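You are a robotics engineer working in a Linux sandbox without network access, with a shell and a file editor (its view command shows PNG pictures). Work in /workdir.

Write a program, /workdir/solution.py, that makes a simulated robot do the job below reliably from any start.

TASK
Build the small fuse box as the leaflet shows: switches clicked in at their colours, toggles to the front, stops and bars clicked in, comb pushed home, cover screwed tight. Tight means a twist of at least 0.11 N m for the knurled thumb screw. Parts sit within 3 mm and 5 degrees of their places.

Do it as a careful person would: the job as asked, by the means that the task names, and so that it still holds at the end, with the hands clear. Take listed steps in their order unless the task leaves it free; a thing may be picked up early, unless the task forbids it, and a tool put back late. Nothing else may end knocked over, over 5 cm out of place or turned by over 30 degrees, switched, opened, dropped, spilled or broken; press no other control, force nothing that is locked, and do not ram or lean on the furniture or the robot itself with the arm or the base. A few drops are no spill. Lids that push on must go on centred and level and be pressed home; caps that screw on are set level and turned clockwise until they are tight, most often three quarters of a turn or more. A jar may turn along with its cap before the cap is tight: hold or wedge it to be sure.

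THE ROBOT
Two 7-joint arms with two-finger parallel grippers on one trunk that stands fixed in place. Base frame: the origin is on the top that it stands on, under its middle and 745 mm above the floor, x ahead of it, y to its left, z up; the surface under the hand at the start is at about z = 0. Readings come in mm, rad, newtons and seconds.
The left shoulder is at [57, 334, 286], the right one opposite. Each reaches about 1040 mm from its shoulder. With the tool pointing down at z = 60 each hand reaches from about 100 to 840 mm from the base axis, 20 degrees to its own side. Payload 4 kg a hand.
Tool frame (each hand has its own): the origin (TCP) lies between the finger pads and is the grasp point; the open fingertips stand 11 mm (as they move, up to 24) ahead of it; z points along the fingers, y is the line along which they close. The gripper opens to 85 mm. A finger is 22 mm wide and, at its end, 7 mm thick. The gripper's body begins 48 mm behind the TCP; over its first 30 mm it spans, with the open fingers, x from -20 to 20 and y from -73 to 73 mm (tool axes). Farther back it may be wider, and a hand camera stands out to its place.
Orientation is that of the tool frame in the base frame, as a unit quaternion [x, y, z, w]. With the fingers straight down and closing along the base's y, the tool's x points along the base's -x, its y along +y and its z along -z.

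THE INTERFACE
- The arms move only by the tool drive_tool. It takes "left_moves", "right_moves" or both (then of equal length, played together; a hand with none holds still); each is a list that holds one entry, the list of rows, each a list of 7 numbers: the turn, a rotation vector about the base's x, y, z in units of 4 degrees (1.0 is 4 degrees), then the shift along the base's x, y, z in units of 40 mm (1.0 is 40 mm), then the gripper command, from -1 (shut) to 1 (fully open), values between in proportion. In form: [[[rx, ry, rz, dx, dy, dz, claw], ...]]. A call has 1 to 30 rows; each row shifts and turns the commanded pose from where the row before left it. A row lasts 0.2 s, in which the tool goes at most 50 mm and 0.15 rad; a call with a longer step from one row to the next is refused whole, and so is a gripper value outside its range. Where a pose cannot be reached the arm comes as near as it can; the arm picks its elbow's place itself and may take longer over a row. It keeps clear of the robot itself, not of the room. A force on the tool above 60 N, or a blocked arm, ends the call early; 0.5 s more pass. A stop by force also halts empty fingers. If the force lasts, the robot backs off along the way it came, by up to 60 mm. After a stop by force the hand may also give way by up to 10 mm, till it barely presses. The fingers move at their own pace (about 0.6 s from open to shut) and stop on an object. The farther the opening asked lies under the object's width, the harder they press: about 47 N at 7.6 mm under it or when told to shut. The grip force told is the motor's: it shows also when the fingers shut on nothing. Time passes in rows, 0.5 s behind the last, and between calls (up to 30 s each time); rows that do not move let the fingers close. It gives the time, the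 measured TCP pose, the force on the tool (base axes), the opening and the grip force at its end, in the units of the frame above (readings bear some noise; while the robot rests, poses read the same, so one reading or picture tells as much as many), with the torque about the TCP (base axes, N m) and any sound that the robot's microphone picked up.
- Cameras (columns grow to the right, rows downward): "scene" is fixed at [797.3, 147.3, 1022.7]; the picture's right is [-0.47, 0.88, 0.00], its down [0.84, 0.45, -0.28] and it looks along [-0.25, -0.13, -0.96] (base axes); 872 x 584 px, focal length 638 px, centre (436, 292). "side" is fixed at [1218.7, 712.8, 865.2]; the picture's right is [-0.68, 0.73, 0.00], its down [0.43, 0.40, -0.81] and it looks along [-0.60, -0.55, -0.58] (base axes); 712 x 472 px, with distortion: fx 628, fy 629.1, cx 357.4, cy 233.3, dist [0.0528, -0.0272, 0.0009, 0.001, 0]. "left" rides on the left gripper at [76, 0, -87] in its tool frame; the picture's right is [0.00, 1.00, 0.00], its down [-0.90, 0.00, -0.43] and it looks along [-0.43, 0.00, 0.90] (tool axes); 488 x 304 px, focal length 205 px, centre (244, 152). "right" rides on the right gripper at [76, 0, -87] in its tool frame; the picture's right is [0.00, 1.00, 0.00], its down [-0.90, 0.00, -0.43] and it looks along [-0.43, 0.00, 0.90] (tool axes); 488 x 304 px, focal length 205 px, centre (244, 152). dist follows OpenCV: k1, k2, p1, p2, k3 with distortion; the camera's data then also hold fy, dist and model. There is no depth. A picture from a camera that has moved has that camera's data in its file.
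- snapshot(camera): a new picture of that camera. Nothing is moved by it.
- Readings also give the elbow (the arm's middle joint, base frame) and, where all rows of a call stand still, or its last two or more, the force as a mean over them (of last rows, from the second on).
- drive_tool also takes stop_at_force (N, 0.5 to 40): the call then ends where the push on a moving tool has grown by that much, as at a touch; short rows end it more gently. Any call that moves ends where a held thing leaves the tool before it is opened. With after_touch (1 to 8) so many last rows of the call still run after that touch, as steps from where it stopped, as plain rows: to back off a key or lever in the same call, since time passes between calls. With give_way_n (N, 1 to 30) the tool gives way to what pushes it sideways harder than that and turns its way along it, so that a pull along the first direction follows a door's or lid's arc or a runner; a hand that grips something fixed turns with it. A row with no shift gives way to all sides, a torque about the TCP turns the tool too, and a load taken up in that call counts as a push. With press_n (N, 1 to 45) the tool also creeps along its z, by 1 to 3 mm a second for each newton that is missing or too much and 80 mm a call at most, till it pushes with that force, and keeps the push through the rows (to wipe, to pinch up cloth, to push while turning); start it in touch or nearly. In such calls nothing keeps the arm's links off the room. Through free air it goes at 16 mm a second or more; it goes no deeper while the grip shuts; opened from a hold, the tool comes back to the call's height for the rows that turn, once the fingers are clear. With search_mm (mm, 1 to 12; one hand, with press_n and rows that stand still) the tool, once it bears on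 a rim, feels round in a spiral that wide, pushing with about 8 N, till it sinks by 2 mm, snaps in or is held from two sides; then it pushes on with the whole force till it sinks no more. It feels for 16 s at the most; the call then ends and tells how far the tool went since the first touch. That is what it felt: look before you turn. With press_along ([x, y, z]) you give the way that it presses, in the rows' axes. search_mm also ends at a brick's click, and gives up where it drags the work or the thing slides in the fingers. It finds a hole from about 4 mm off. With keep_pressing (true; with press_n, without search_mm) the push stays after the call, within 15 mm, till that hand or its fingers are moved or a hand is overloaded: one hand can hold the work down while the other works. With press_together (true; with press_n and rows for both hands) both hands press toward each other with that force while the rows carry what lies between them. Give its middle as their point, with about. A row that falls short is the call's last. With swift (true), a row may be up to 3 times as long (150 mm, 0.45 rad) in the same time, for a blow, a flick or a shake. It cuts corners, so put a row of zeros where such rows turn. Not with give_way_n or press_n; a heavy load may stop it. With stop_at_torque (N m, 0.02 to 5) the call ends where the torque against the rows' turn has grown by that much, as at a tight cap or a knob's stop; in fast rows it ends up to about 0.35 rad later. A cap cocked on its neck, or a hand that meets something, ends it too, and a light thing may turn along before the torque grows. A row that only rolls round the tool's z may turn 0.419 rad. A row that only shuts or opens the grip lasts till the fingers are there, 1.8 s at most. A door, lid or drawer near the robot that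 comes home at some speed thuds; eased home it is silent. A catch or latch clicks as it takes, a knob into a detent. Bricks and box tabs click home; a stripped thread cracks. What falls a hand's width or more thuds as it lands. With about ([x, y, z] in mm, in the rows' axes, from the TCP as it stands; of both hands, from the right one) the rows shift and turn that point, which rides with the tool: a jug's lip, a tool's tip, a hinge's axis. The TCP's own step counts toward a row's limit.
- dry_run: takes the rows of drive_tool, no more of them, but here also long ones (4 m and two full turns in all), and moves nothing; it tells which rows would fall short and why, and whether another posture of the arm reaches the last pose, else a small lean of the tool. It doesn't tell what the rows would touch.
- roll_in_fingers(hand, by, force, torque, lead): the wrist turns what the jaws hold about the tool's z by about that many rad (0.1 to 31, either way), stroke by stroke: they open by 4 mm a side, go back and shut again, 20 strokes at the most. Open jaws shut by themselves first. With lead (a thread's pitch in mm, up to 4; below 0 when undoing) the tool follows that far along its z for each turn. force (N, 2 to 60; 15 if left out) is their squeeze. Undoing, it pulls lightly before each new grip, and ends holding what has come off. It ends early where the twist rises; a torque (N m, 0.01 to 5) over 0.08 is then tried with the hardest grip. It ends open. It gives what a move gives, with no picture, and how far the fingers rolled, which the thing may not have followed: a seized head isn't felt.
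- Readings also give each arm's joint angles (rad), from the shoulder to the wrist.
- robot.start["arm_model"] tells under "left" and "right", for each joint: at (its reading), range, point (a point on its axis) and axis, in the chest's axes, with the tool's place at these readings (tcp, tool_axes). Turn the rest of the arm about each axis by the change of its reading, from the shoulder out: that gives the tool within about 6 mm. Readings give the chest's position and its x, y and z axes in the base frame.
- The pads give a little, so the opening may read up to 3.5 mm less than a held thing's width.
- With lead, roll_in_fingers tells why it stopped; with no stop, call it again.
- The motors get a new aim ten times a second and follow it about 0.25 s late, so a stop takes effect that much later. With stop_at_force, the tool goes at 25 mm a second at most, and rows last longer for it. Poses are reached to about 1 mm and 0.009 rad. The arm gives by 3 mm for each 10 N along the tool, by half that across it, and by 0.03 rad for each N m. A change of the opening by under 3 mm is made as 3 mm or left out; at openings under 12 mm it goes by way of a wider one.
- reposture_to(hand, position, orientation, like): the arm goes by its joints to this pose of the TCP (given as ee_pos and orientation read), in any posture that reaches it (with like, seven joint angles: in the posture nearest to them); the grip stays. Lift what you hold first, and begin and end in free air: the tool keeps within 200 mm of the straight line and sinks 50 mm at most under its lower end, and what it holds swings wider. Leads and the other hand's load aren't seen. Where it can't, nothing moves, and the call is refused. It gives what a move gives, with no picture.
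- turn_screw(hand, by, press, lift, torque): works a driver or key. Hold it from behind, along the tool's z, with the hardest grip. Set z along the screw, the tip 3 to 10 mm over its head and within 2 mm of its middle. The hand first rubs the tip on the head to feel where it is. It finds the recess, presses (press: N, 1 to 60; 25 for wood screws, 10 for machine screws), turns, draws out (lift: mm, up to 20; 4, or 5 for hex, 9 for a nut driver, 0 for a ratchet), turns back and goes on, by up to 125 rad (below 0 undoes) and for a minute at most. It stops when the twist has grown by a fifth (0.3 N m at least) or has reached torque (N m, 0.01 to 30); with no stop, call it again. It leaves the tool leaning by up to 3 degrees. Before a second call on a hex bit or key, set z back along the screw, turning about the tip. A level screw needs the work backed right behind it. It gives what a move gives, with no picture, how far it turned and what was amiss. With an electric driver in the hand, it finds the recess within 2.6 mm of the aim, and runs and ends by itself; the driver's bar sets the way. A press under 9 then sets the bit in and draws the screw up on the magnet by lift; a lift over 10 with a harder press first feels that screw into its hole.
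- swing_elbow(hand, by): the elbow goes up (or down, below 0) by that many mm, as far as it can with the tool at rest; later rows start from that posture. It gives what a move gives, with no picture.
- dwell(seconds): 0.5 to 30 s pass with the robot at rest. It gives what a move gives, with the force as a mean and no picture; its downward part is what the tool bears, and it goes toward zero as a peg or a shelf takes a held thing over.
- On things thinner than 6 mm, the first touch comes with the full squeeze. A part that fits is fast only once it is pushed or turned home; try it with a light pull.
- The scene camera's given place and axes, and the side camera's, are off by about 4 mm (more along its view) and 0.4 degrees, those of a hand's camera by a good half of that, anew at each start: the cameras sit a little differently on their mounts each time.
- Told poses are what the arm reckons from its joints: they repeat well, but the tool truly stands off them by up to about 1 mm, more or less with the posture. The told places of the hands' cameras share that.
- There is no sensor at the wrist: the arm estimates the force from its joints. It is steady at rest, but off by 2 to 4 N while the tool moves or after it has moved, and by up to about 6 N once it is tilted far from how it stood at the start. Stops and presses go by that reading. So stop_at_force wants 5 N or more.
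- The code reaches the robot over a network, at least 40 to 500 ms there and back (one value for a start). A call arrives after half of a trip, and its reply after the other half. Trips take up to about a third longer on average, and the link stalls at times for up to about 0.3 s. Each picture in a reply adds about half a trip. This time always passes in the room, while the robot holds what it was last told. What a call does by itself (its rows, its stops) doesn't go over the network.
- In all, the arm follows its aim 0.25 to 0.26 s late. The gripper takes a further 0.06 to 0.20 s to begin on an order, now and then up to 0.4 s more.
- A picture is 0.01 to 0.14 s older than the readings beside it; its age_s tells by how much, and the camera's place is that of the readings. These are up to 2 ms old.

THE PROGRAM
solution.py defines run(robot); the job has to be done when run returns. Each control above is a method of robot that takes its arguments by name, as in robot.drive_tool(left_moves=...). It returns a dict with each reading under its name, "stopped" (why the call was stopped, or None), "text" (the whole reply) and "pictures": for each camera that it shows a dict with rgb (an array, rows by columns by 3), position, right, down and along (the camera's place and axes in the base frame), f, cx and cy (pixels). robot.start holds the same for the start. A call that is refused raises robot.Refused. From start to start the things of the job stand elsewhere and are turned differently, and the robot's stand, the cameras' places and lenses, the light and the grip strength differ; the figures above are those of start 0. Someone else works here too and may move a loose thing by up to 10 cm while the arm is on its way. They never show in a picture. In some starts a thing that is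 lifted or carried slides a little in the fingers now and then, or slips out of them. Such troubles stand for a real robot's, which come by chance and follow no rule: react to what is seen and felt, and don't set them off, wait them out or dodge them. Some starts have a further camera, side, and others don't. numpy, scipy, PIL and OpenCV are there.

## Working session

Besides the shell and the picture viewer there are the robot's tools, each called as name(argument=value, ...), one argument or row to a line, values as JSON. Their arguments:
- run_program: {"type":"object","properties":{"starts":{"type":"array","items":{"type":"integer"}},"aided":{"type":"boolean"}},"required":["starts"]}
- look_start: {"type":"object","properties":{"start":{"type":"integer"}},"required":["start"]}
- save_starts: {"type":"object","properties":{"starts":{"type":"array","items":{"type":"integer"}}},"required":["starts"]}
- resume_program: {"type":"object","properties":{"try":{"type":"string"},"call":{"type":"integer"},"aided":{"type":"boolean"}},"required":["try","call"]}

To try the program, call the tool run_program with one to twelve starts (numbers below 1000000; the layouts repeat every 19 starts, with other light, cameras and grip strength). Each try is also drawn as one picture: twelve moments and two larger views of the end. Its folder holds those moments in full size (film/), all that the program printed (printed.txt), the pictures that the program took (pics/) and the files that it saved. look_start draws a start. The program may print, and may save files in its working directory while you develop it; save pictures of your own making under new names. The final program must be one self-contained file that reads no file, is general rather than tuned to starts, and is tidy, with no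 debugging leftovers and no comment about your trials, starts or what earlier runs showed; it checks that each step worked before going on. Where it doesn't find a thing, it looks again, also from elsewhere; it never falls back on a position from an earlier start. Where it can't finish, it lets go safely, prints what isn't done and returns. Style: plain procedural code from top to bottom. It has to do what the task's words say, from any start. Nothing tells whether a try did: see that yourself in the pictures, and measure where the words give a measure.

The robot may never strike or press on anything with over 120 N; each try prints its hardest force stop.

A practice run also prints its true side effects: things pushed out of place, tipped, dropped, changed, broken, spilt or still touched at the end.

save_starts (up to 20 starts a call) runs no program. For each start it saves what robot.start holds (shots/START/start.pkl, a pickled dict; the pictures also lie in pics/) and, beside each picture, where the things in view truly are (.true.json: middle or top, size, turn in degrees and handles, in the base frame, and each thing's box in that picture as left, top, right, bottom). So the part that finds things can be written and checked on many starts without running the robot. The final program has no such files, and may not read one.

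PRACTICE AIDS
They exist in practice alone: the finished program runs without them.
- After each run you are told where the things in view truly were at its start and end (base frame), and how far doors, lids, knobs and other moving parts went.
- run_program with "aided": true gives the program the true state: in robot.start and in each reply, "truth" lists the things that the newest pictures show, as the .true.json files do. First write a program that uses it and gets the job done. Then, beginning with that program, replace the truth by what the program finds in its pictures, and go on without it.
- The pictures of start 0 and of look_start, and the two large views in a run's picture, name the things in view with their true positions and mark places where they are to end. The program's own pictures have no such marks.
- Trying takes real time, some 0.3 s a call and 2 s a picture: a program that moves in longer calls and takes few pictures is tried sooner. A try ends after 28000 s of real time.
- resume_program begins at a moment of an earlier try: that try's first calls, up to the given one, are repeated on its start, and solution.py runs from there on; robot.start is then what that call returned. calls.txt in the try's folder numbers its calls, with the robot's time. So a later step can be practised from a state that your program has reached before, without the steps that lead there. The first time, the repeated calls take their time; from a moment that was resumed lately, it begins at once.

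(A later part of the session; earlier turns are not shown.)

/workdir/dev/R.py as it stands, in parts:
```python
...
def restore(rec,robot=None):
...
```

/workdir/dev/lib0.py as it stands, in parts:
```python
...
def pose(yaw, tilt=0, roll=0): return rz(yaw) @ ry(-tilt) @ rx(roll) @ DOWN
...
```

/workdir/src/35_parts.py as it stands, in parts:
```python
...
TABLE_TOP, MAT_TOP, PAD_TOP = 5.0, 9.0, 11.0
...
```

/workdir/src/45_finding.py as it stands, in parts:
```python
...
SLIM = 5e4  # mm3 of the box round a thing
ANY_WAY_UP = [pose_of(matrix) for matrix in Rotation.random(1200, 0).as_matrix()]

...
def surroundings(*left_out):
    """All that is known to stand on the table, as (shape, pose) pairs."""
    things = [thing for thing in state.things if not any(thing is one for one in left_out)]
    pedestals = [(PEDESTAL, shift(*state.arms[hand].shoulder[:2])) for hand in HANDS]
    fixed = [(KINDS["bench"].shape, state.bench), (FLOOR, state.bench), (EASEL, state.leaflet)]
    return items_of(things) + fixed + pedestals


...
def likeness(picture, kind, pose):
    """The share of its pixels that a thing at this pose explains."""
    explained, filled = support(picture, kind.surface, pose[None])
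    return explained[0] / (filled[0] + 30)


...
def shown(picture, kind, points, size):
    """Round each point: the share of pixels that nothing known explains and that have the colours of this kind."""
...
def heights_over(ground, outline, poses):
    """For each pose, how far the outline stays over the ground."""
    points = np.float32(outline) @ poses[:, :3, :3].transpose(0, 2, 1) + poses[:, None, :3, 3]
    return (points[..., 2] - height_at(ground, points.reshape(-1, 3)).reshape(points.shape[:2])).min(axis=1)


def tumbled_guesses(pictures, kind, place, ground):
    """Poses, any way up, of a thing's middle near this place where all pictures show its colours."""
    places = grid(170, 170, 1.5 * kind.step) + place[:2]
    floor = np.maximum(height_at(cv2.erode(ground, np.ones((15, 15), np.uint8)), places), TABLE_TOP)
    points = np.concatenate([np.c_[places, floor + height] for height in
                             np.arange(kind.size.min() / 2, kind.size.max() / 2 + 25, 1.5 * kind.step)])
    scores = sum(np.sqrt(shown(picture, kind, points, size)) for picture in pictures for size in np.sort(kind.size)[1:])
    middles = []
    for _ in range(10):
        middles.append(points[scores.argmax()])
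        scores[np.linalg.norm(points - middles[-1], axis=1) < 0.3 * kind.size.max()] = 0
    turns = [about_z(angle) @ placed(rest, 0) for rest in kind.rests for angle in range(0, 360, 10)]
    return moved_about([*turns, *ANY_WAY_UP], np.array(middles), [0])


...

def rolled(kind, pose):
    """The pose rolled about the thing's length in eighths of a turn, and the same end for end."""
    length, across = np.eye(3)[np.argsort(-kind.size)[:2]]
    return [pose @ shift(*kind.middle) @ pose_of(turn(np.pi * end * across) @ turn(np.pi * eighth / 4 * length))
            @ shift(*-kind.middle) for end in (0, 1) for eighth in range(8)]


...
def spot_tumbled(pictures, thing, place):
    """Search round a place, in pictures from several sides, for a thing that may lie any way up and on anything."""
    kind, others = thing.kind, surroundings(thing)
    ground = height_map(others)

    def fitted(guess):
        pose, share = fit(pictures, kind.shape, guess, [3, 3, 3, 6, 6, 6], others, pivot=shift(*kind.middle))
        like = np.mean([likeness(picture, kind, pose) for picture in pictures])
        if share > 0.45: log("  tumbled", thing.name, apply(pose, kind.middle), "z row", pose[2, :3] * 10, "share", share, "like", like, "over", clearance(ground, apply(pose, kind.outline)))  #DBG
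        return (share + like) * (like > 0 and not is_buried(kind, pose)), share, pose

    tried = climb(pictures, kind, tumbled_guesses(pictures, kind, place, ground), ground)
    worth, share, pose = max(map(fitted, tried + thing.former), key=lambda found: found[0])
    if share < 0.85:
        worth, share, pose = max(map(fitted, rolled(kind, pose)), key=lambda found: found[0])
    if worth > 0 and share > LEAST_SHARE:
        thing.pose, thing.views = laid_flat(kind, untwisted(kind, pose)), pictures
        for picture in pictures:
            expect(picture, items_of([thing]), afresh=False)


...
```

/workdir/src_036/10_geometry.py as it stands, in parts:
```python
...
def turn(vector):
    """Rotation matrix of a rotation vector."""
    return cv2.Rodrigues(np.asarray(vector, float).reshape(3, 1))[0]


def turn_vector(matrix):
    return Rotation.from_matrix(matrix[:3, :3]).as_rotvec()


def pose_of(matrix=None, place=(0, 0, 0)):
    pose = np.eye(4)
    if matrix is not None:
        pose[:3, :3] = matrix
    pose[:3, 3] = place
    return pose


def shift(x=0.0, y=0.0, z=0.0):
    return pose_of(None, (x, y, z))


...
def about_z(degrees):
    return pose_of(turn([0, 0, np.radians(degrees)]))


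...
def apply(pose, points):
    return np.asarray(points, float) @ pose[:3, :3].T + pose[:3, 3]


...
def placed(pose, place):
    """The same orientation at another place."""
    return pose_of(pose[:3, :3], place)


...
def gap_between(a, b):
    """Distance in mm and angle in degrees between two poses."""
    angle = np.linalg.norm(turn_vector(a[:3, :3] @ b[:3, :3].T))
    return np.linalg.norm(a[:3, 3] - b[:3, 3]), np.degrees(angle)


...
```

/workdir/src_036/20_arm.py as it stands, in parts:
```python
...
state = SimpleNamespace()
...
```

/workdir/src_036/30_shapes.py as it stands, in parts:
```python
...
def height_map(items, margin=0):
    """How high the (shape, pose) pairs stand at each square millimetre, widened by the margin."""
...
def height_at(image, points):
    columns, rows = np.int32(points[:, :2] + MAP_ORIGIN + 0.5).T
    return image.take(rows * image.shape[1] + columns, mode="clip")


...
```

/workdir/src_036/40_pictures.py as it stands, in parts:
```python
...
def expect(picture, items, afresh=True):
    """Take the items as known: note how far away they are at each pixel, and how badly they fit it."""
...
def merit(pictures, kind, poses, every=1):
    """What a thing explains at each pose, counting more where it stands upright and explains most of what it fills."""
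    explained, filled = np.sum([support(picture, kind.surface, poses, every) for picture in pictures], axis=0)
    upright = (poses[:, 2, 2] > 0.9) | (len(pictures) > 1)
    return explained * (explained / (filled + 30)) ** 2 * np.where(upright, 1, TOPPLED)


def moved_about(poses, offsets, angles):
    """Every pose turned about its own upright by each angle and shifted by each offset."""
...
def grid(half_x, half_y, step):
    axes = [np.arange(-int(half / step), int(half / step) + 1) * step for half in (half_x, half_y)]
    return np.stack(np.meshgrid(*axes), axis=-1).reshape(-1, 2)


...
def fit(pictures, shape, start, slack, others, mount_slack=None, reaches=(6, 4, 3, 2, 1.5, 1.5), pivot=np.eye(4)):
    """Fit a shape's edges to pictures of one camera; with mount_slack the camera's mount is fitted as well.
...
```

```bash
cd /workdir && python - <<'E'
s=open('src/45_finding.py').read()
a=s.index('def tumbled_guesses'); b=s.index('def rolled(')
s=s[:a]+'''def likely_middles(pictures, kind, place, ground):
    """Points round a place, spread over several spots, at which the pictures show the colours of this kind."""
    step, middles = 1.5 * kind.step, []
    places = grid(230, 230, step) + place[:2]
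    floor = np.maximum(height_at(cv2.erode(ground, np.ones((15, 15), np.uint8)), places), TABLE_TOP)
    points = np.concatenate([np.c_[places, floor + height] for height in
                             np.arange(kind.size.min() / 2, kind.size.max() / 2 + 25, step)])
    scores = sum(np.sqrt(shown(picture, kind, points, size)) for picture in pictures for size in np.sort(kind.size)[1:])
    best = np.argsort(-scores)[:50000]
    points, scores = points[best], scores[best]
    for _ in range(200):
        middles.append(points[scores.argmax()])
        away = np.linalg.norm(points - middles[-1], axis=1)
        scores *= (away > 1.2 * step) * np.where(away < 0.6 * kind.size.max(), 0.994, 1)
    return np.array(middles)


def climb(pictures, kind, middles, ground):
    """The few different poses, any way up and about these middles, that fit pictures and ground best."""
    random, back = np.random.default_rng(0), np.float32(shift(*-kind.middle))
    firm, few = cv2.erode(ground, np.ones((5, 5), np.uint8)), len(kind.surface.areas) // 60

    def worth(tried, every):
        outline = kind.outline[::max(every, 3)]
        buried, afloat = [heights_over(floor, outline, tried @ back) for floor in (firm, ground)]
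        resting = np.exp(-(np.minimum(buried, 0) / 8) ** 2) * (1 + np.exp(-(np.maximum(afloat, 0) / 5) ** 2))
        worths, possible = np.zeros(len(tried)), resting > 0.2
        if possible.any():
            worths[possible] = merit(pictures, kind, tried[possible] @ back, every) * resting[possible]
        return worths

    turns = [about_z(angle) @ placed(rest, 0) for rest in kind.rests for angle in range(0, 360, 10)] + ANY_WAY_UP
    poses = np.concatenate([tried[np.argsort(-worth(tried, few))[:10]]
                            for tried in (moved_about(turns, middle[None], [0]) for middle in middles)])
    for count, every, scales in ((250, few, np.linspace(1, 0.5, 5)), (50, 4, np.linspace(0.8, 0.3, 10)),
                                 (10, 1, np.linspace(0.5, 0.1, 10))):
        waiting, poses = poses[np.argsort(-worth(poses, every))], []
        while len(waiting) and len(poses) < count:
            poses.append(waiting[0])
            waiting = waiting[(np.abs(waiting - waiting[0]) > [0.35, 0.35, 0.35, 3 * kind.step]).any(axis=(1, 2))]
        poses = np.array(poses)
        for scale in scales:
            steps = random.normal(size=(24, 6)) * scale * np.r_[0, np.ones(23)][:, None]
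            tried = np.repeat(poses[:, None], 24, axis=1)
            tried[..., :3, :3] = Rotation.from_rotvec(0.17 * steps[:, 3:]).as_matrix() @ tried[..., :3, :3]
            tried[..., :3, 3] += kind.step * steps[:, :3]
            best = worth(tried.reshape(-1, 4, 4), every).reshape(-1, 24).argmax(axis=1)
            poses = tried[np.arange(len(poses)), best]
    return [pose_of(turn(turn_vector(pose)), pose[:3, 3]) @ shift(*-kind.middle) for pose in poses]


'''+s[b:]
s=s.replace("tumbled_guesses(pictures, kind, place, ground), ground)","likely_middles(pictures, kind, place, ground), ground)")
open('src/45_finding.py','w').write(s)
E
cd dev; export OMP_NUM_THREADS=1 OPENBLAS_NUM_THREADS=1; python t40.py a 37 > a.txt & python t40.py b 2 31 34 36 > b.txt; wait; cat a.txt; grep -E "WORSE|BETTER| - " b.txt
```

```text
37_58_194 yellow s [ 302. -179.   18.] [ 1.  0. -0.] 0.92 best 0.92   4s
37_58_213 yellow s [ 302. -179.   18.] [ 1.  0. -0.] 0.89 best 0.89   4s
37_58_249 yellow s [468. 115.  46.] [-0.  0.  1.] 0.88 best 0.89   3s
37_59_251 yellow s - 0.00 best 0.00   6s
37_59_306 yellow s [503.  52.  74.] [-0.   0.1  1. ] 0.79 best 0.00  BETTER 6s
37_62_675 cover [449. -68.  91.] [0.4 0.  0.9] 0.74 best 0.75   15s
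37_62_692 screw [ 440. -217.   33.] [ 0. -1.  0.] 0.51 best 0.00  BETTER 2s
37_62_739 cover [540. -19.  81.] [-0.   0.4  0.9] 0.82 best 0.84   14s
37_64_377 purple s [ 439. -122.   34.] [ 0.9  0.4 -0. ] 0.86 best 0.86   4s
37_64_397 purple s [ 439. -122.   34.] [ 0.9  0.4 -0. ] 0.86 best 0.86   4s
37_64_72 red swit [ 540. -161.   75.] [ 0.2 -0.1  1. ] 0.71 best 0.72   8s
37_65_109 dark swi [534. -48.  42.] [ 0.9 -0.3 -0. ] 0.85 best 0.85   8s
37_65_436 purple s [408. -53.  48.] [-0.   0.7 -0.7] 0.77 best 0.77   7s
37_65_448 purple s [407. -53.  47.] [ 0.   0.7 -0.7] 0.83 best 0.83   8s
37_65_467 purple s [407. -53.  48.] [ 0.   0.7 -0.7] 0.86 best 0.86   3s
37_67_195 yellow s [535. -54.  81.] [ 0.  -0.1  1. ] 0.73 best 0.00  BETTER 6s
37_67_376 yellow s - 0.00 best 0.00   4s
37_67_476 yellow s [ 511. -112.   50.] [-1.  -0.1 -0. ] 0.53 best 0.53   5s
37_67_492 yellow s - 0.00 best 0.00   4s
37_69_443 end stop [196. -17.   9.] [1. 0. 0.] 0.44 best 0.00  BETTER 1s
37_69_460 end stop [196. -17.   9.] [1. 0. 0.] 0.52 best 0.00  BETTER 1s
37_69_542 end stop - 0.00 best 0.00   2s
37_69_562 end stop - 0.00 best 0.00   2s
37_72_515 green ba [385. -22.  46.] [-0.   0.5 -0.9] 0.61 best 0.53  BETTER 4s
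37_72_528 green ba [383. -21.  42.] [ 0.  -0.8 -0.6] 0.80 best 0.58  BETTER 4s
37_72_547 green ba [385. -25.  49.] [ 0.  -0.4 -0.9] 0.69 best 0.67   4s
27_8_646 screw - 0.00 best 0.00   3s
27_8_866 screw - 0.00 best 0.00   3s
27_8_885 screw - 0.00 best 0.00   3s
```

View /workdir/pics/a.png

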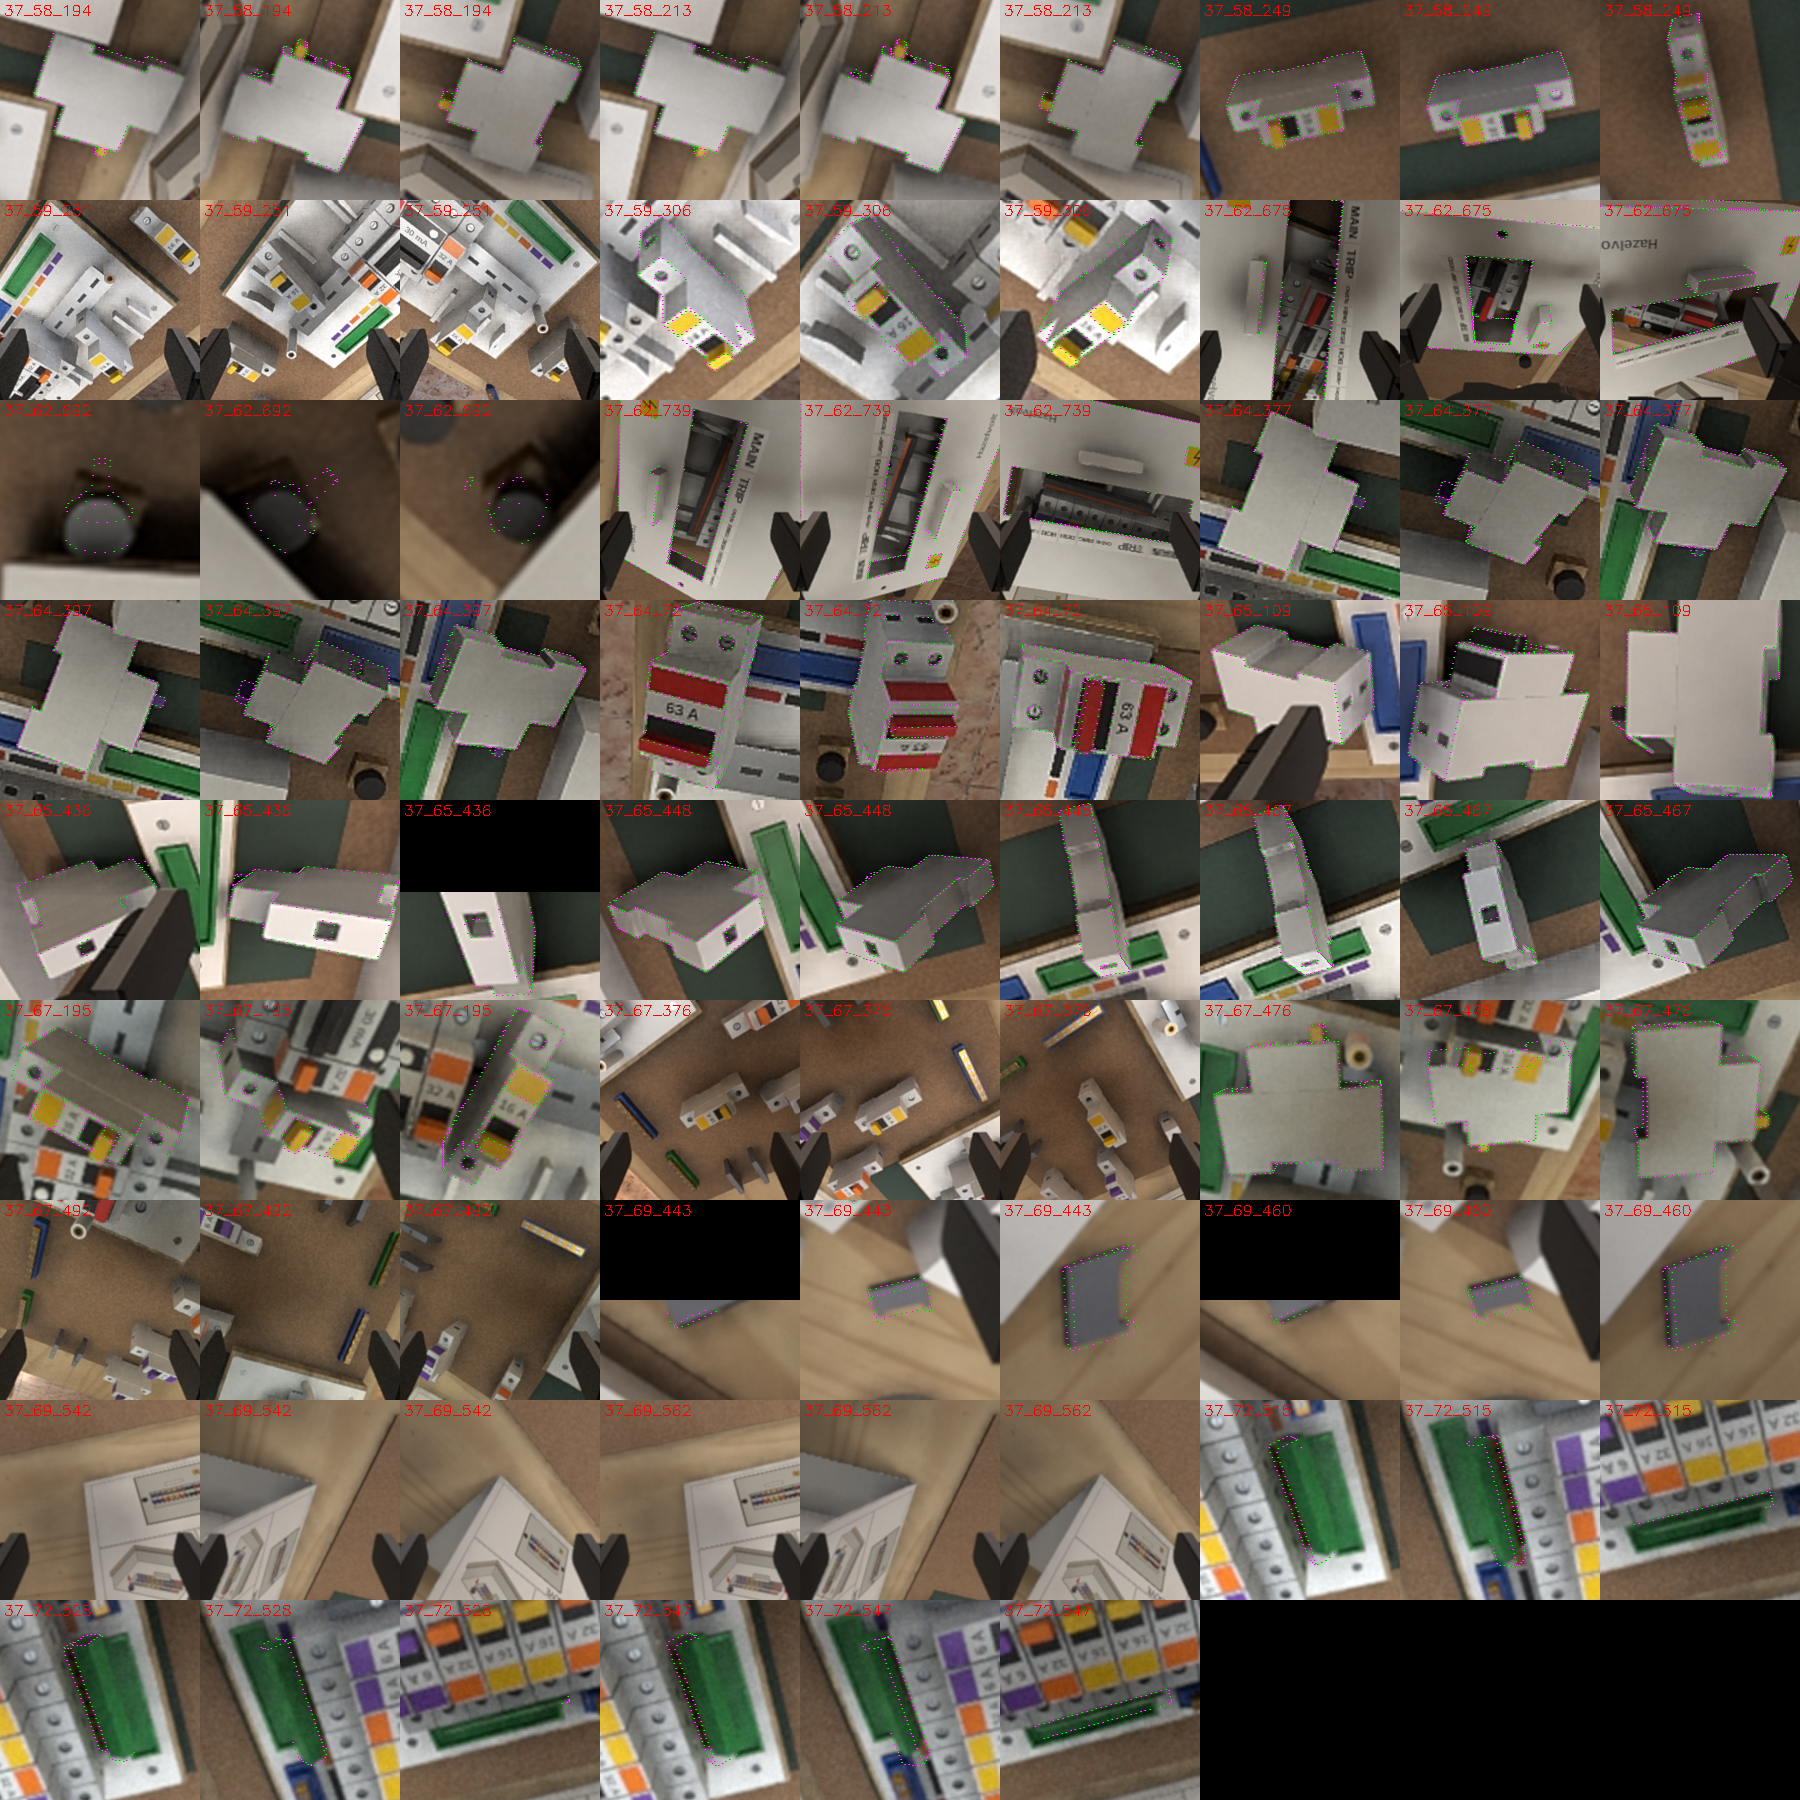

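```bash
cd /workdir/dev && cat > t41.py <<'E'
from R import *
import L
for case,ref in (('37_59_251','37_59_306'),('37_59_306',)*2,('37_67_195',)*2,('37_72_515','37_72_528'),('37_64_72',)*2,('37_67_476',)*2):
    name,place,rs=pickle.load(open(f'cases/{case}.pkl','rb'));ps=[restore(r) for r in rs];true=pickle.load(open(f'refs/{ref}.pkl','rb'))[1]
    t=[t for t in state.things if t.name==name and t.pose is None][0];kind=t.kind
    for p in ps: expect(p,surroundings())
    g=height_map(surroundings());M=likely_middles(ps,kind,place,g);m=apply(true,kind.middle)
    d=np.linalg.norm(M-m,axis=1);print(case,'nearest',d.argsort()[:4],np.sort(d)[:4].round(1),'true merit',[merit(ps,kind,true[None],e).round(1)[0] for e in (1,4,len(kind.surface.areas)//60)],
      'over',heights_over(g,kind.outline,true[None]),heights_over(cv2.erode(g,np.ones((5,5),np.uint8)),kind.outline,true[None]))
    out=climb(ps,kind,M,g);print('   ',[(round(float(merit(ps,kind,q[None])[0])),np.round(gap_between(q@shift(*kind.middle),true@shift(*kind.middle))).astype(int).tolist()) for q in out])
E
python t41.py
```

```text
37_59_251 nearest [ 8  2 14 17] [ 8.4  8.8  9.4 12.4] true merit [np.float64(117.4), np.float64(105.6), np.float64(201.0)] over [-0.07] [0.13]
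    [(17, [23, 116]), (16, [16, 169]), (20, [20, 128]), (17, [5, 137]), (14, [26, 156]), (19, [14, 114]), (13, [23, 118]), (14, [7, 86]), (16, [21, 173]), (12, [15, 110])]
37_59_306 nearest [ 8 12 14  9] [ 4.   8.8  9.8 11.5] true merit [np.float64(112.2), np.float64(91.9), np.float64(181.3)] over [-0.05] [0.14]
    [(115, [1, 2]), (15, [21, 160]), (14, [16, 128]), (22, [11, 155]), (12, [18, 130]), (15, [5, 141]), (13, [16, 131]), (10, [16, 134]), (13, [16, 152]), (14, [25, 167])]
37_67_195 nearest [18 32 37 15] [ 9.7 11.8 11.9 12.7] true merit [np.float64(306.4), np.float64(228.8), np.float64(299.4)] over [0.34] [0.6]
    [(297, [1, 3]), (30, [26, 135]), (95, [2, 178]), (34, [9, 140]), (26, [55, 177]), (24, [50, 153]), (25, [73, 165]), (20, [66, 118]), (25, [19, 131]), (20, [30, 163])]
37_72_515 nearest [104 112 181  98] [ 6.2  8.9 10.8 11.9] true merit [np.float64(6.6), np.float64(4.3), np.float64(9.1)] over [-1.22] [-1.05]
    [(25, [5, 26]), (24, [4, 180]), (22, [10, 171]), (17, [13, 29]), (20, [15, 30]), (10, [7, 35]), (9, [9, 174]), (10, [8, 95]), (10, [20, 27]), (6, [18, 107])]
37_64_72 nearest [24 35 49 17] [3.5 6.3 6.4 6.6] true merit [np.float64(156.8), np.float64(226.5), np.float64(259.8)] over [-0.72] [-0.13]
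    [(171, [2, 5]), (57, [1, 179]), (4, [2, 91]), (4, [13, 169]), (1, [20, 86]), (1, [26, 88]), (1, [20, 166]), (0, [22, 159]), (171, [1, 2]), (1, [7, 125])]
37_67_476 nearest [101 160 125  66] [3.7 6.5 8.5 8.8] true merit [np.float64(105.2), np.float64(84.7), np.float64(86.9)] over [0.26] [0.47]
    [(108, [2, 3]), (70, [1, 179]), (43, [39, 175]), (37, [23, 177]), (33, [48, 179]), (29, [6, 176]), (29, [61, 173]), (31, [14, 104]), (31, [47, 170]), (34, [31, 176])]
```

```bash
cd /workdir && python - <<'E'
def sub(f,a,b):
    s=open(f).read(); assert s.count(a)==1,(f,a,s.count(a)); open(f,'w').write(s.replace(a,b))
f='src/45_finding.py'
sub(f,'''    for _ in range(200):
        middles.append(points[scores.argmax()])
        away = np.linalg.norm(points - middles[-1], axis=1)
        scores *= (away > 1.2 * step) * np.where(away < 0.6 * kind.size.max(), 0.994, 1)''','''    for _ in range(500):
        middles.append(points[scores.argmax()])
        away = np.linalg.norm(points - middles[-1], axis=1)
        scores *= (away > 0) * np.where(away < 0.6 * kind.size.max(), 0.998, 1)''')
sub(f,'''    turns = [about_z(angle) @ placed(rest, 0) for rest in kind.rests for angle in range(0, 360, 10)] + ANY_WAY_UP
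    poses = np.concatenate([tried[np.argsort(-worth(tried, few))[:10]]
                            for tried in (moved_about(turns, middle[None], [0]) for middle in middles)])
    for count, every, scales in ((250, few, np.linspace(1, 0.5, 5)), (50, 4, np.linspace(0.8, 0.3, 10)),''','''    level = np.array([about_z(angle) @ placed(rest, 0) for rest in kind.rests for angle in range(0, 360, 10)])
    starts = (moved_about(turns, middle[None], [0]) for turns in (level, ANY_WAY_UP) for middle in middles)
    poses = np.concatenate([tried[np.argsort(-worth(tried, few))[:5]] for tried in starts])
    for count, every, scales in ((500, few, np.linspace(1, 0.5, 6)), (60, 4, np.linspace(0.8, 0.3, 10)),''')
sub(f,"ANY_WAY_UP = [pose_of(matrix) for matrix in Rotation.random(1200, 0).as_matrix()]","ANY_WAY_UP = np.array([pose_of(matrix) for matrix in Rotation.random(1200, 0).as_matrix()])")
E
cd dev; export OMP_NUM_THREADS=1 OPENBLAS_NUM_THREADS=1; python t40.py a 37 > a.txt & python t40.py b 2 31 34 36 > b.txt; wait; grep -E "WORSE|BETTER| - |cover|green" a.txt b.txt;  awk '{print $NF}' a.txt | tr '\n' ' '
```

```text
a.txt:37_59_251 yellow s [503.  52.  74.] [-0.   0.1  1. ] 0.73 best 0.00  BETTER 8s
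a.txt:37_62_675 cover [449. -68.  91.] [0.4 0.  0.9] 0.73 best 0.75   15s
a.txt:37_62_692 screw [ 443. -210.   27.] [-0. -0.  1.] 0.68 best 0.51  BETTER 4s
a.txt:37_62_739 cover [540. -19.  81.] [-0.   0.4  0.9] 0.82 best 0.84   7s
a.txt:37_67_376 yellow s - 0.00 best 0.00   7s
a.txt:37_67_492 yellow s - 0.00 best 0.00   7s
a.txt:37_69_542 end stop - 0.00 best 0.00   5s
a.txt:37_69_562 end stop - 0.00 best 0.00   5s
a.txt:37_72_515 green ba [384. -22.  42.] [-0.   0.8 -0.6] 0.81 best 0.61  BETTER 6s
a.txt:37_72_528 green ba [383. -21.  42.] [ 0.  -0.8 -0.6] 0.80 best 0.80   6s
a.txt:37_72_547 green ba [383. -23.  41.] [ 0.  -0.2 -1. ] 0.74 best 0.69   6s
b.txt:24_11_612 screw [ 566. -178.   25.] [ 0.  -0.7  0.7] 0.68 best 0.83 WORSE  4s
b.txt:24_2_634 cover [ 646. -238.   43.] [ 0. -0.  1.] 0.92 best 0.93   8s
b.txt:27_8_646 screw - 0.00 best 0.00   6s
b.txt:27_8_866 screw - 0.00 best 0.00   6s
b.txt:27_8_885 screw - 0.00 best 0.00   4s
b.txt:34_41_658 cover [ 278. -166.   43.] [ 0. -0.  1.] 0.95 best 0.96   8s
b.txt:34_42_539 green ba [528. 178.  20.] [-0. -0.  1.] 0.78 best 0.77   5s
b.txt:36_41_629 comb [536.  29.  59.] [-0.1 -0.   1. ] 0.88 best 0.67  BETTER 5s
5s 5s 5s 8s 8s 15s 4s 7s 6s 6s 11s 7s 9s 11s 6s 10s 7s 9s 7s 3s 3s 5s 5s 6s 6s 6s 
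```

View /workdir/pics/b.png

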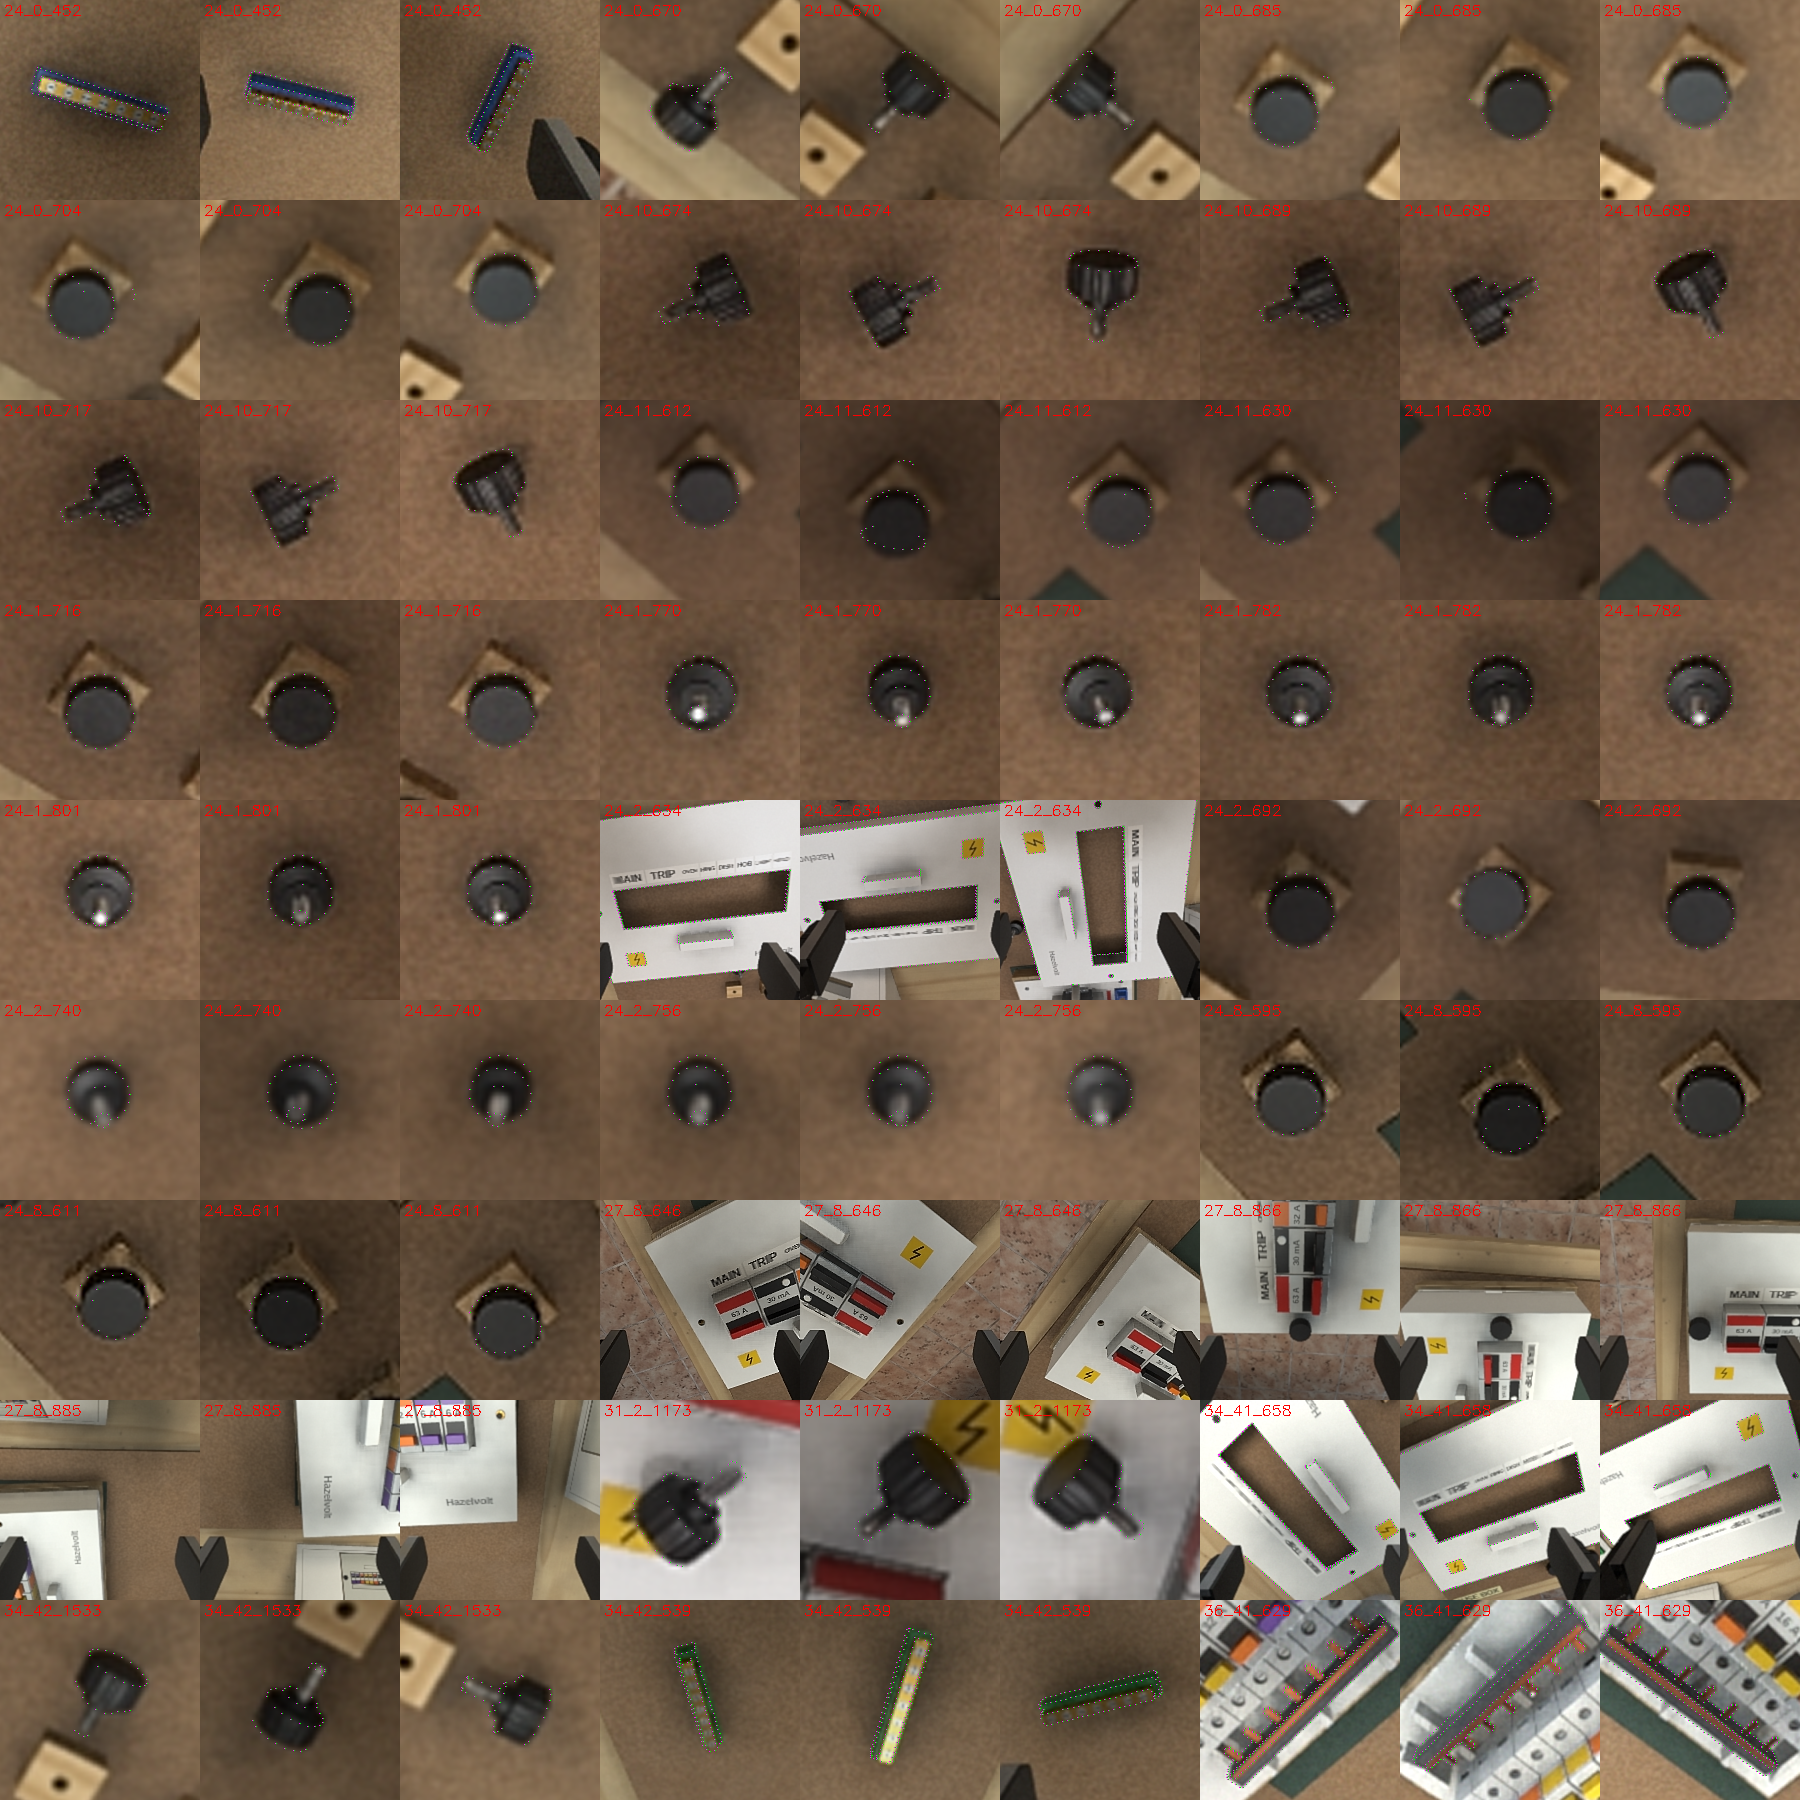

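```bash
cd /workdir/dev && cat > t42.py <<'E'
from R import *
import L
for case in ('24_0_685','24_0_704','24_11_612','24_11_630','24_8_595','24_8_611','37_62_692','24_1_716'):
    name,place,rs=pickle.load(open(f'cases/{case}.pkl','rb'));ps=[restore(r) for r in rs];ref=pickle.load(open(f'refs/{case}.pkl','rb'))[1]
    t=[t for t in state.things if t.name==name and t.pose is None][0];kind=t.kind
    for p in ps: expect(p,surroundings())
    head=apply(ref,[0,0,21]);others=surroundings()
    print(case,[None if h.pose is None else (h.pose[:2,3]-head[:2]).round() for h in state.things if h.name=='holder'])
    for q in (ref,shift(*head[:2],MAT_TOP)):
        pose,share=fit(ps,kind.shape,q,[3,3,3,6,6,6],others,pivot=shift(*kind.middle))
        print('   ',pose[2],round(share,2),np.mean([likeness(p,kind,pose) for p in ps]).round(2),merit(ps,kind,pose[None]))
E
python t42.py
```

```text
24_0_685 [array([ 1., 57.]), array([2., 1.])]
    [-0.02 -0.7   0.71 15.23] 0.83 0.31 [64.08]
    [ 0.   -0.    1.    9.14] 0.98 0.34 [80.65]
24_0_704 [array([ 1., 56.]), array([1., 1.])]
    [ 0.   -0.76  0.65 16.42] 0.78 0.3 [57.06]
    [0.01 0.   1.   8.94] 0.97 0.31 [66.12]
24_11_612 [array([ -0., -54.]), array([-0.,  1.])]
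    [-0.01 -0.72  0.69 15.68] 0.82 0.33 [75.67]
    [ 0.   -0.01  1.    9.11] 0.94 0.36 [95.61]
24_11_630 [array([ -1., -55.]), array([-1.,  0.])]
    [ 0.01 -0.78  0.62 16.86] 0.76 0.33 [77.92]
    [ 0.01 -0.    1.    9.05] 0.94 0.35 [91.15]
24_8_595 [array([  2., -56.]), array([ 2., -1.])]
    [-0.02 -0.62  0.78 14.17] 0.8 0.34 [82.88]
    [ 0.01 -0.02  1.    9.54] 0.96 0.37 [108.31]
24_8_611 [array([  2., -57.]), array([ 2., -1.])]
    [-0.01 -0.74  0.67 16.1 ] 0.78 0.34 [88.92]
    [ 0.02 -0.01  1.    9.17] 0.98 0.36 [106.45]
37_62_692 [None, None]
    [-0.01 -0.03  1.   11.67] 0.81 0.38 [116.58]
    [ 0.    0.02  1.   10.39] 0.82 0.38 [118.35]
24_1_716 [None, None]
    [-0.02  0.01  1.    9.28] 0.95 0.36 [107.17]
    [ 0.02 -0.    1.    9.28] 0.98 0.36 [109.37]
```

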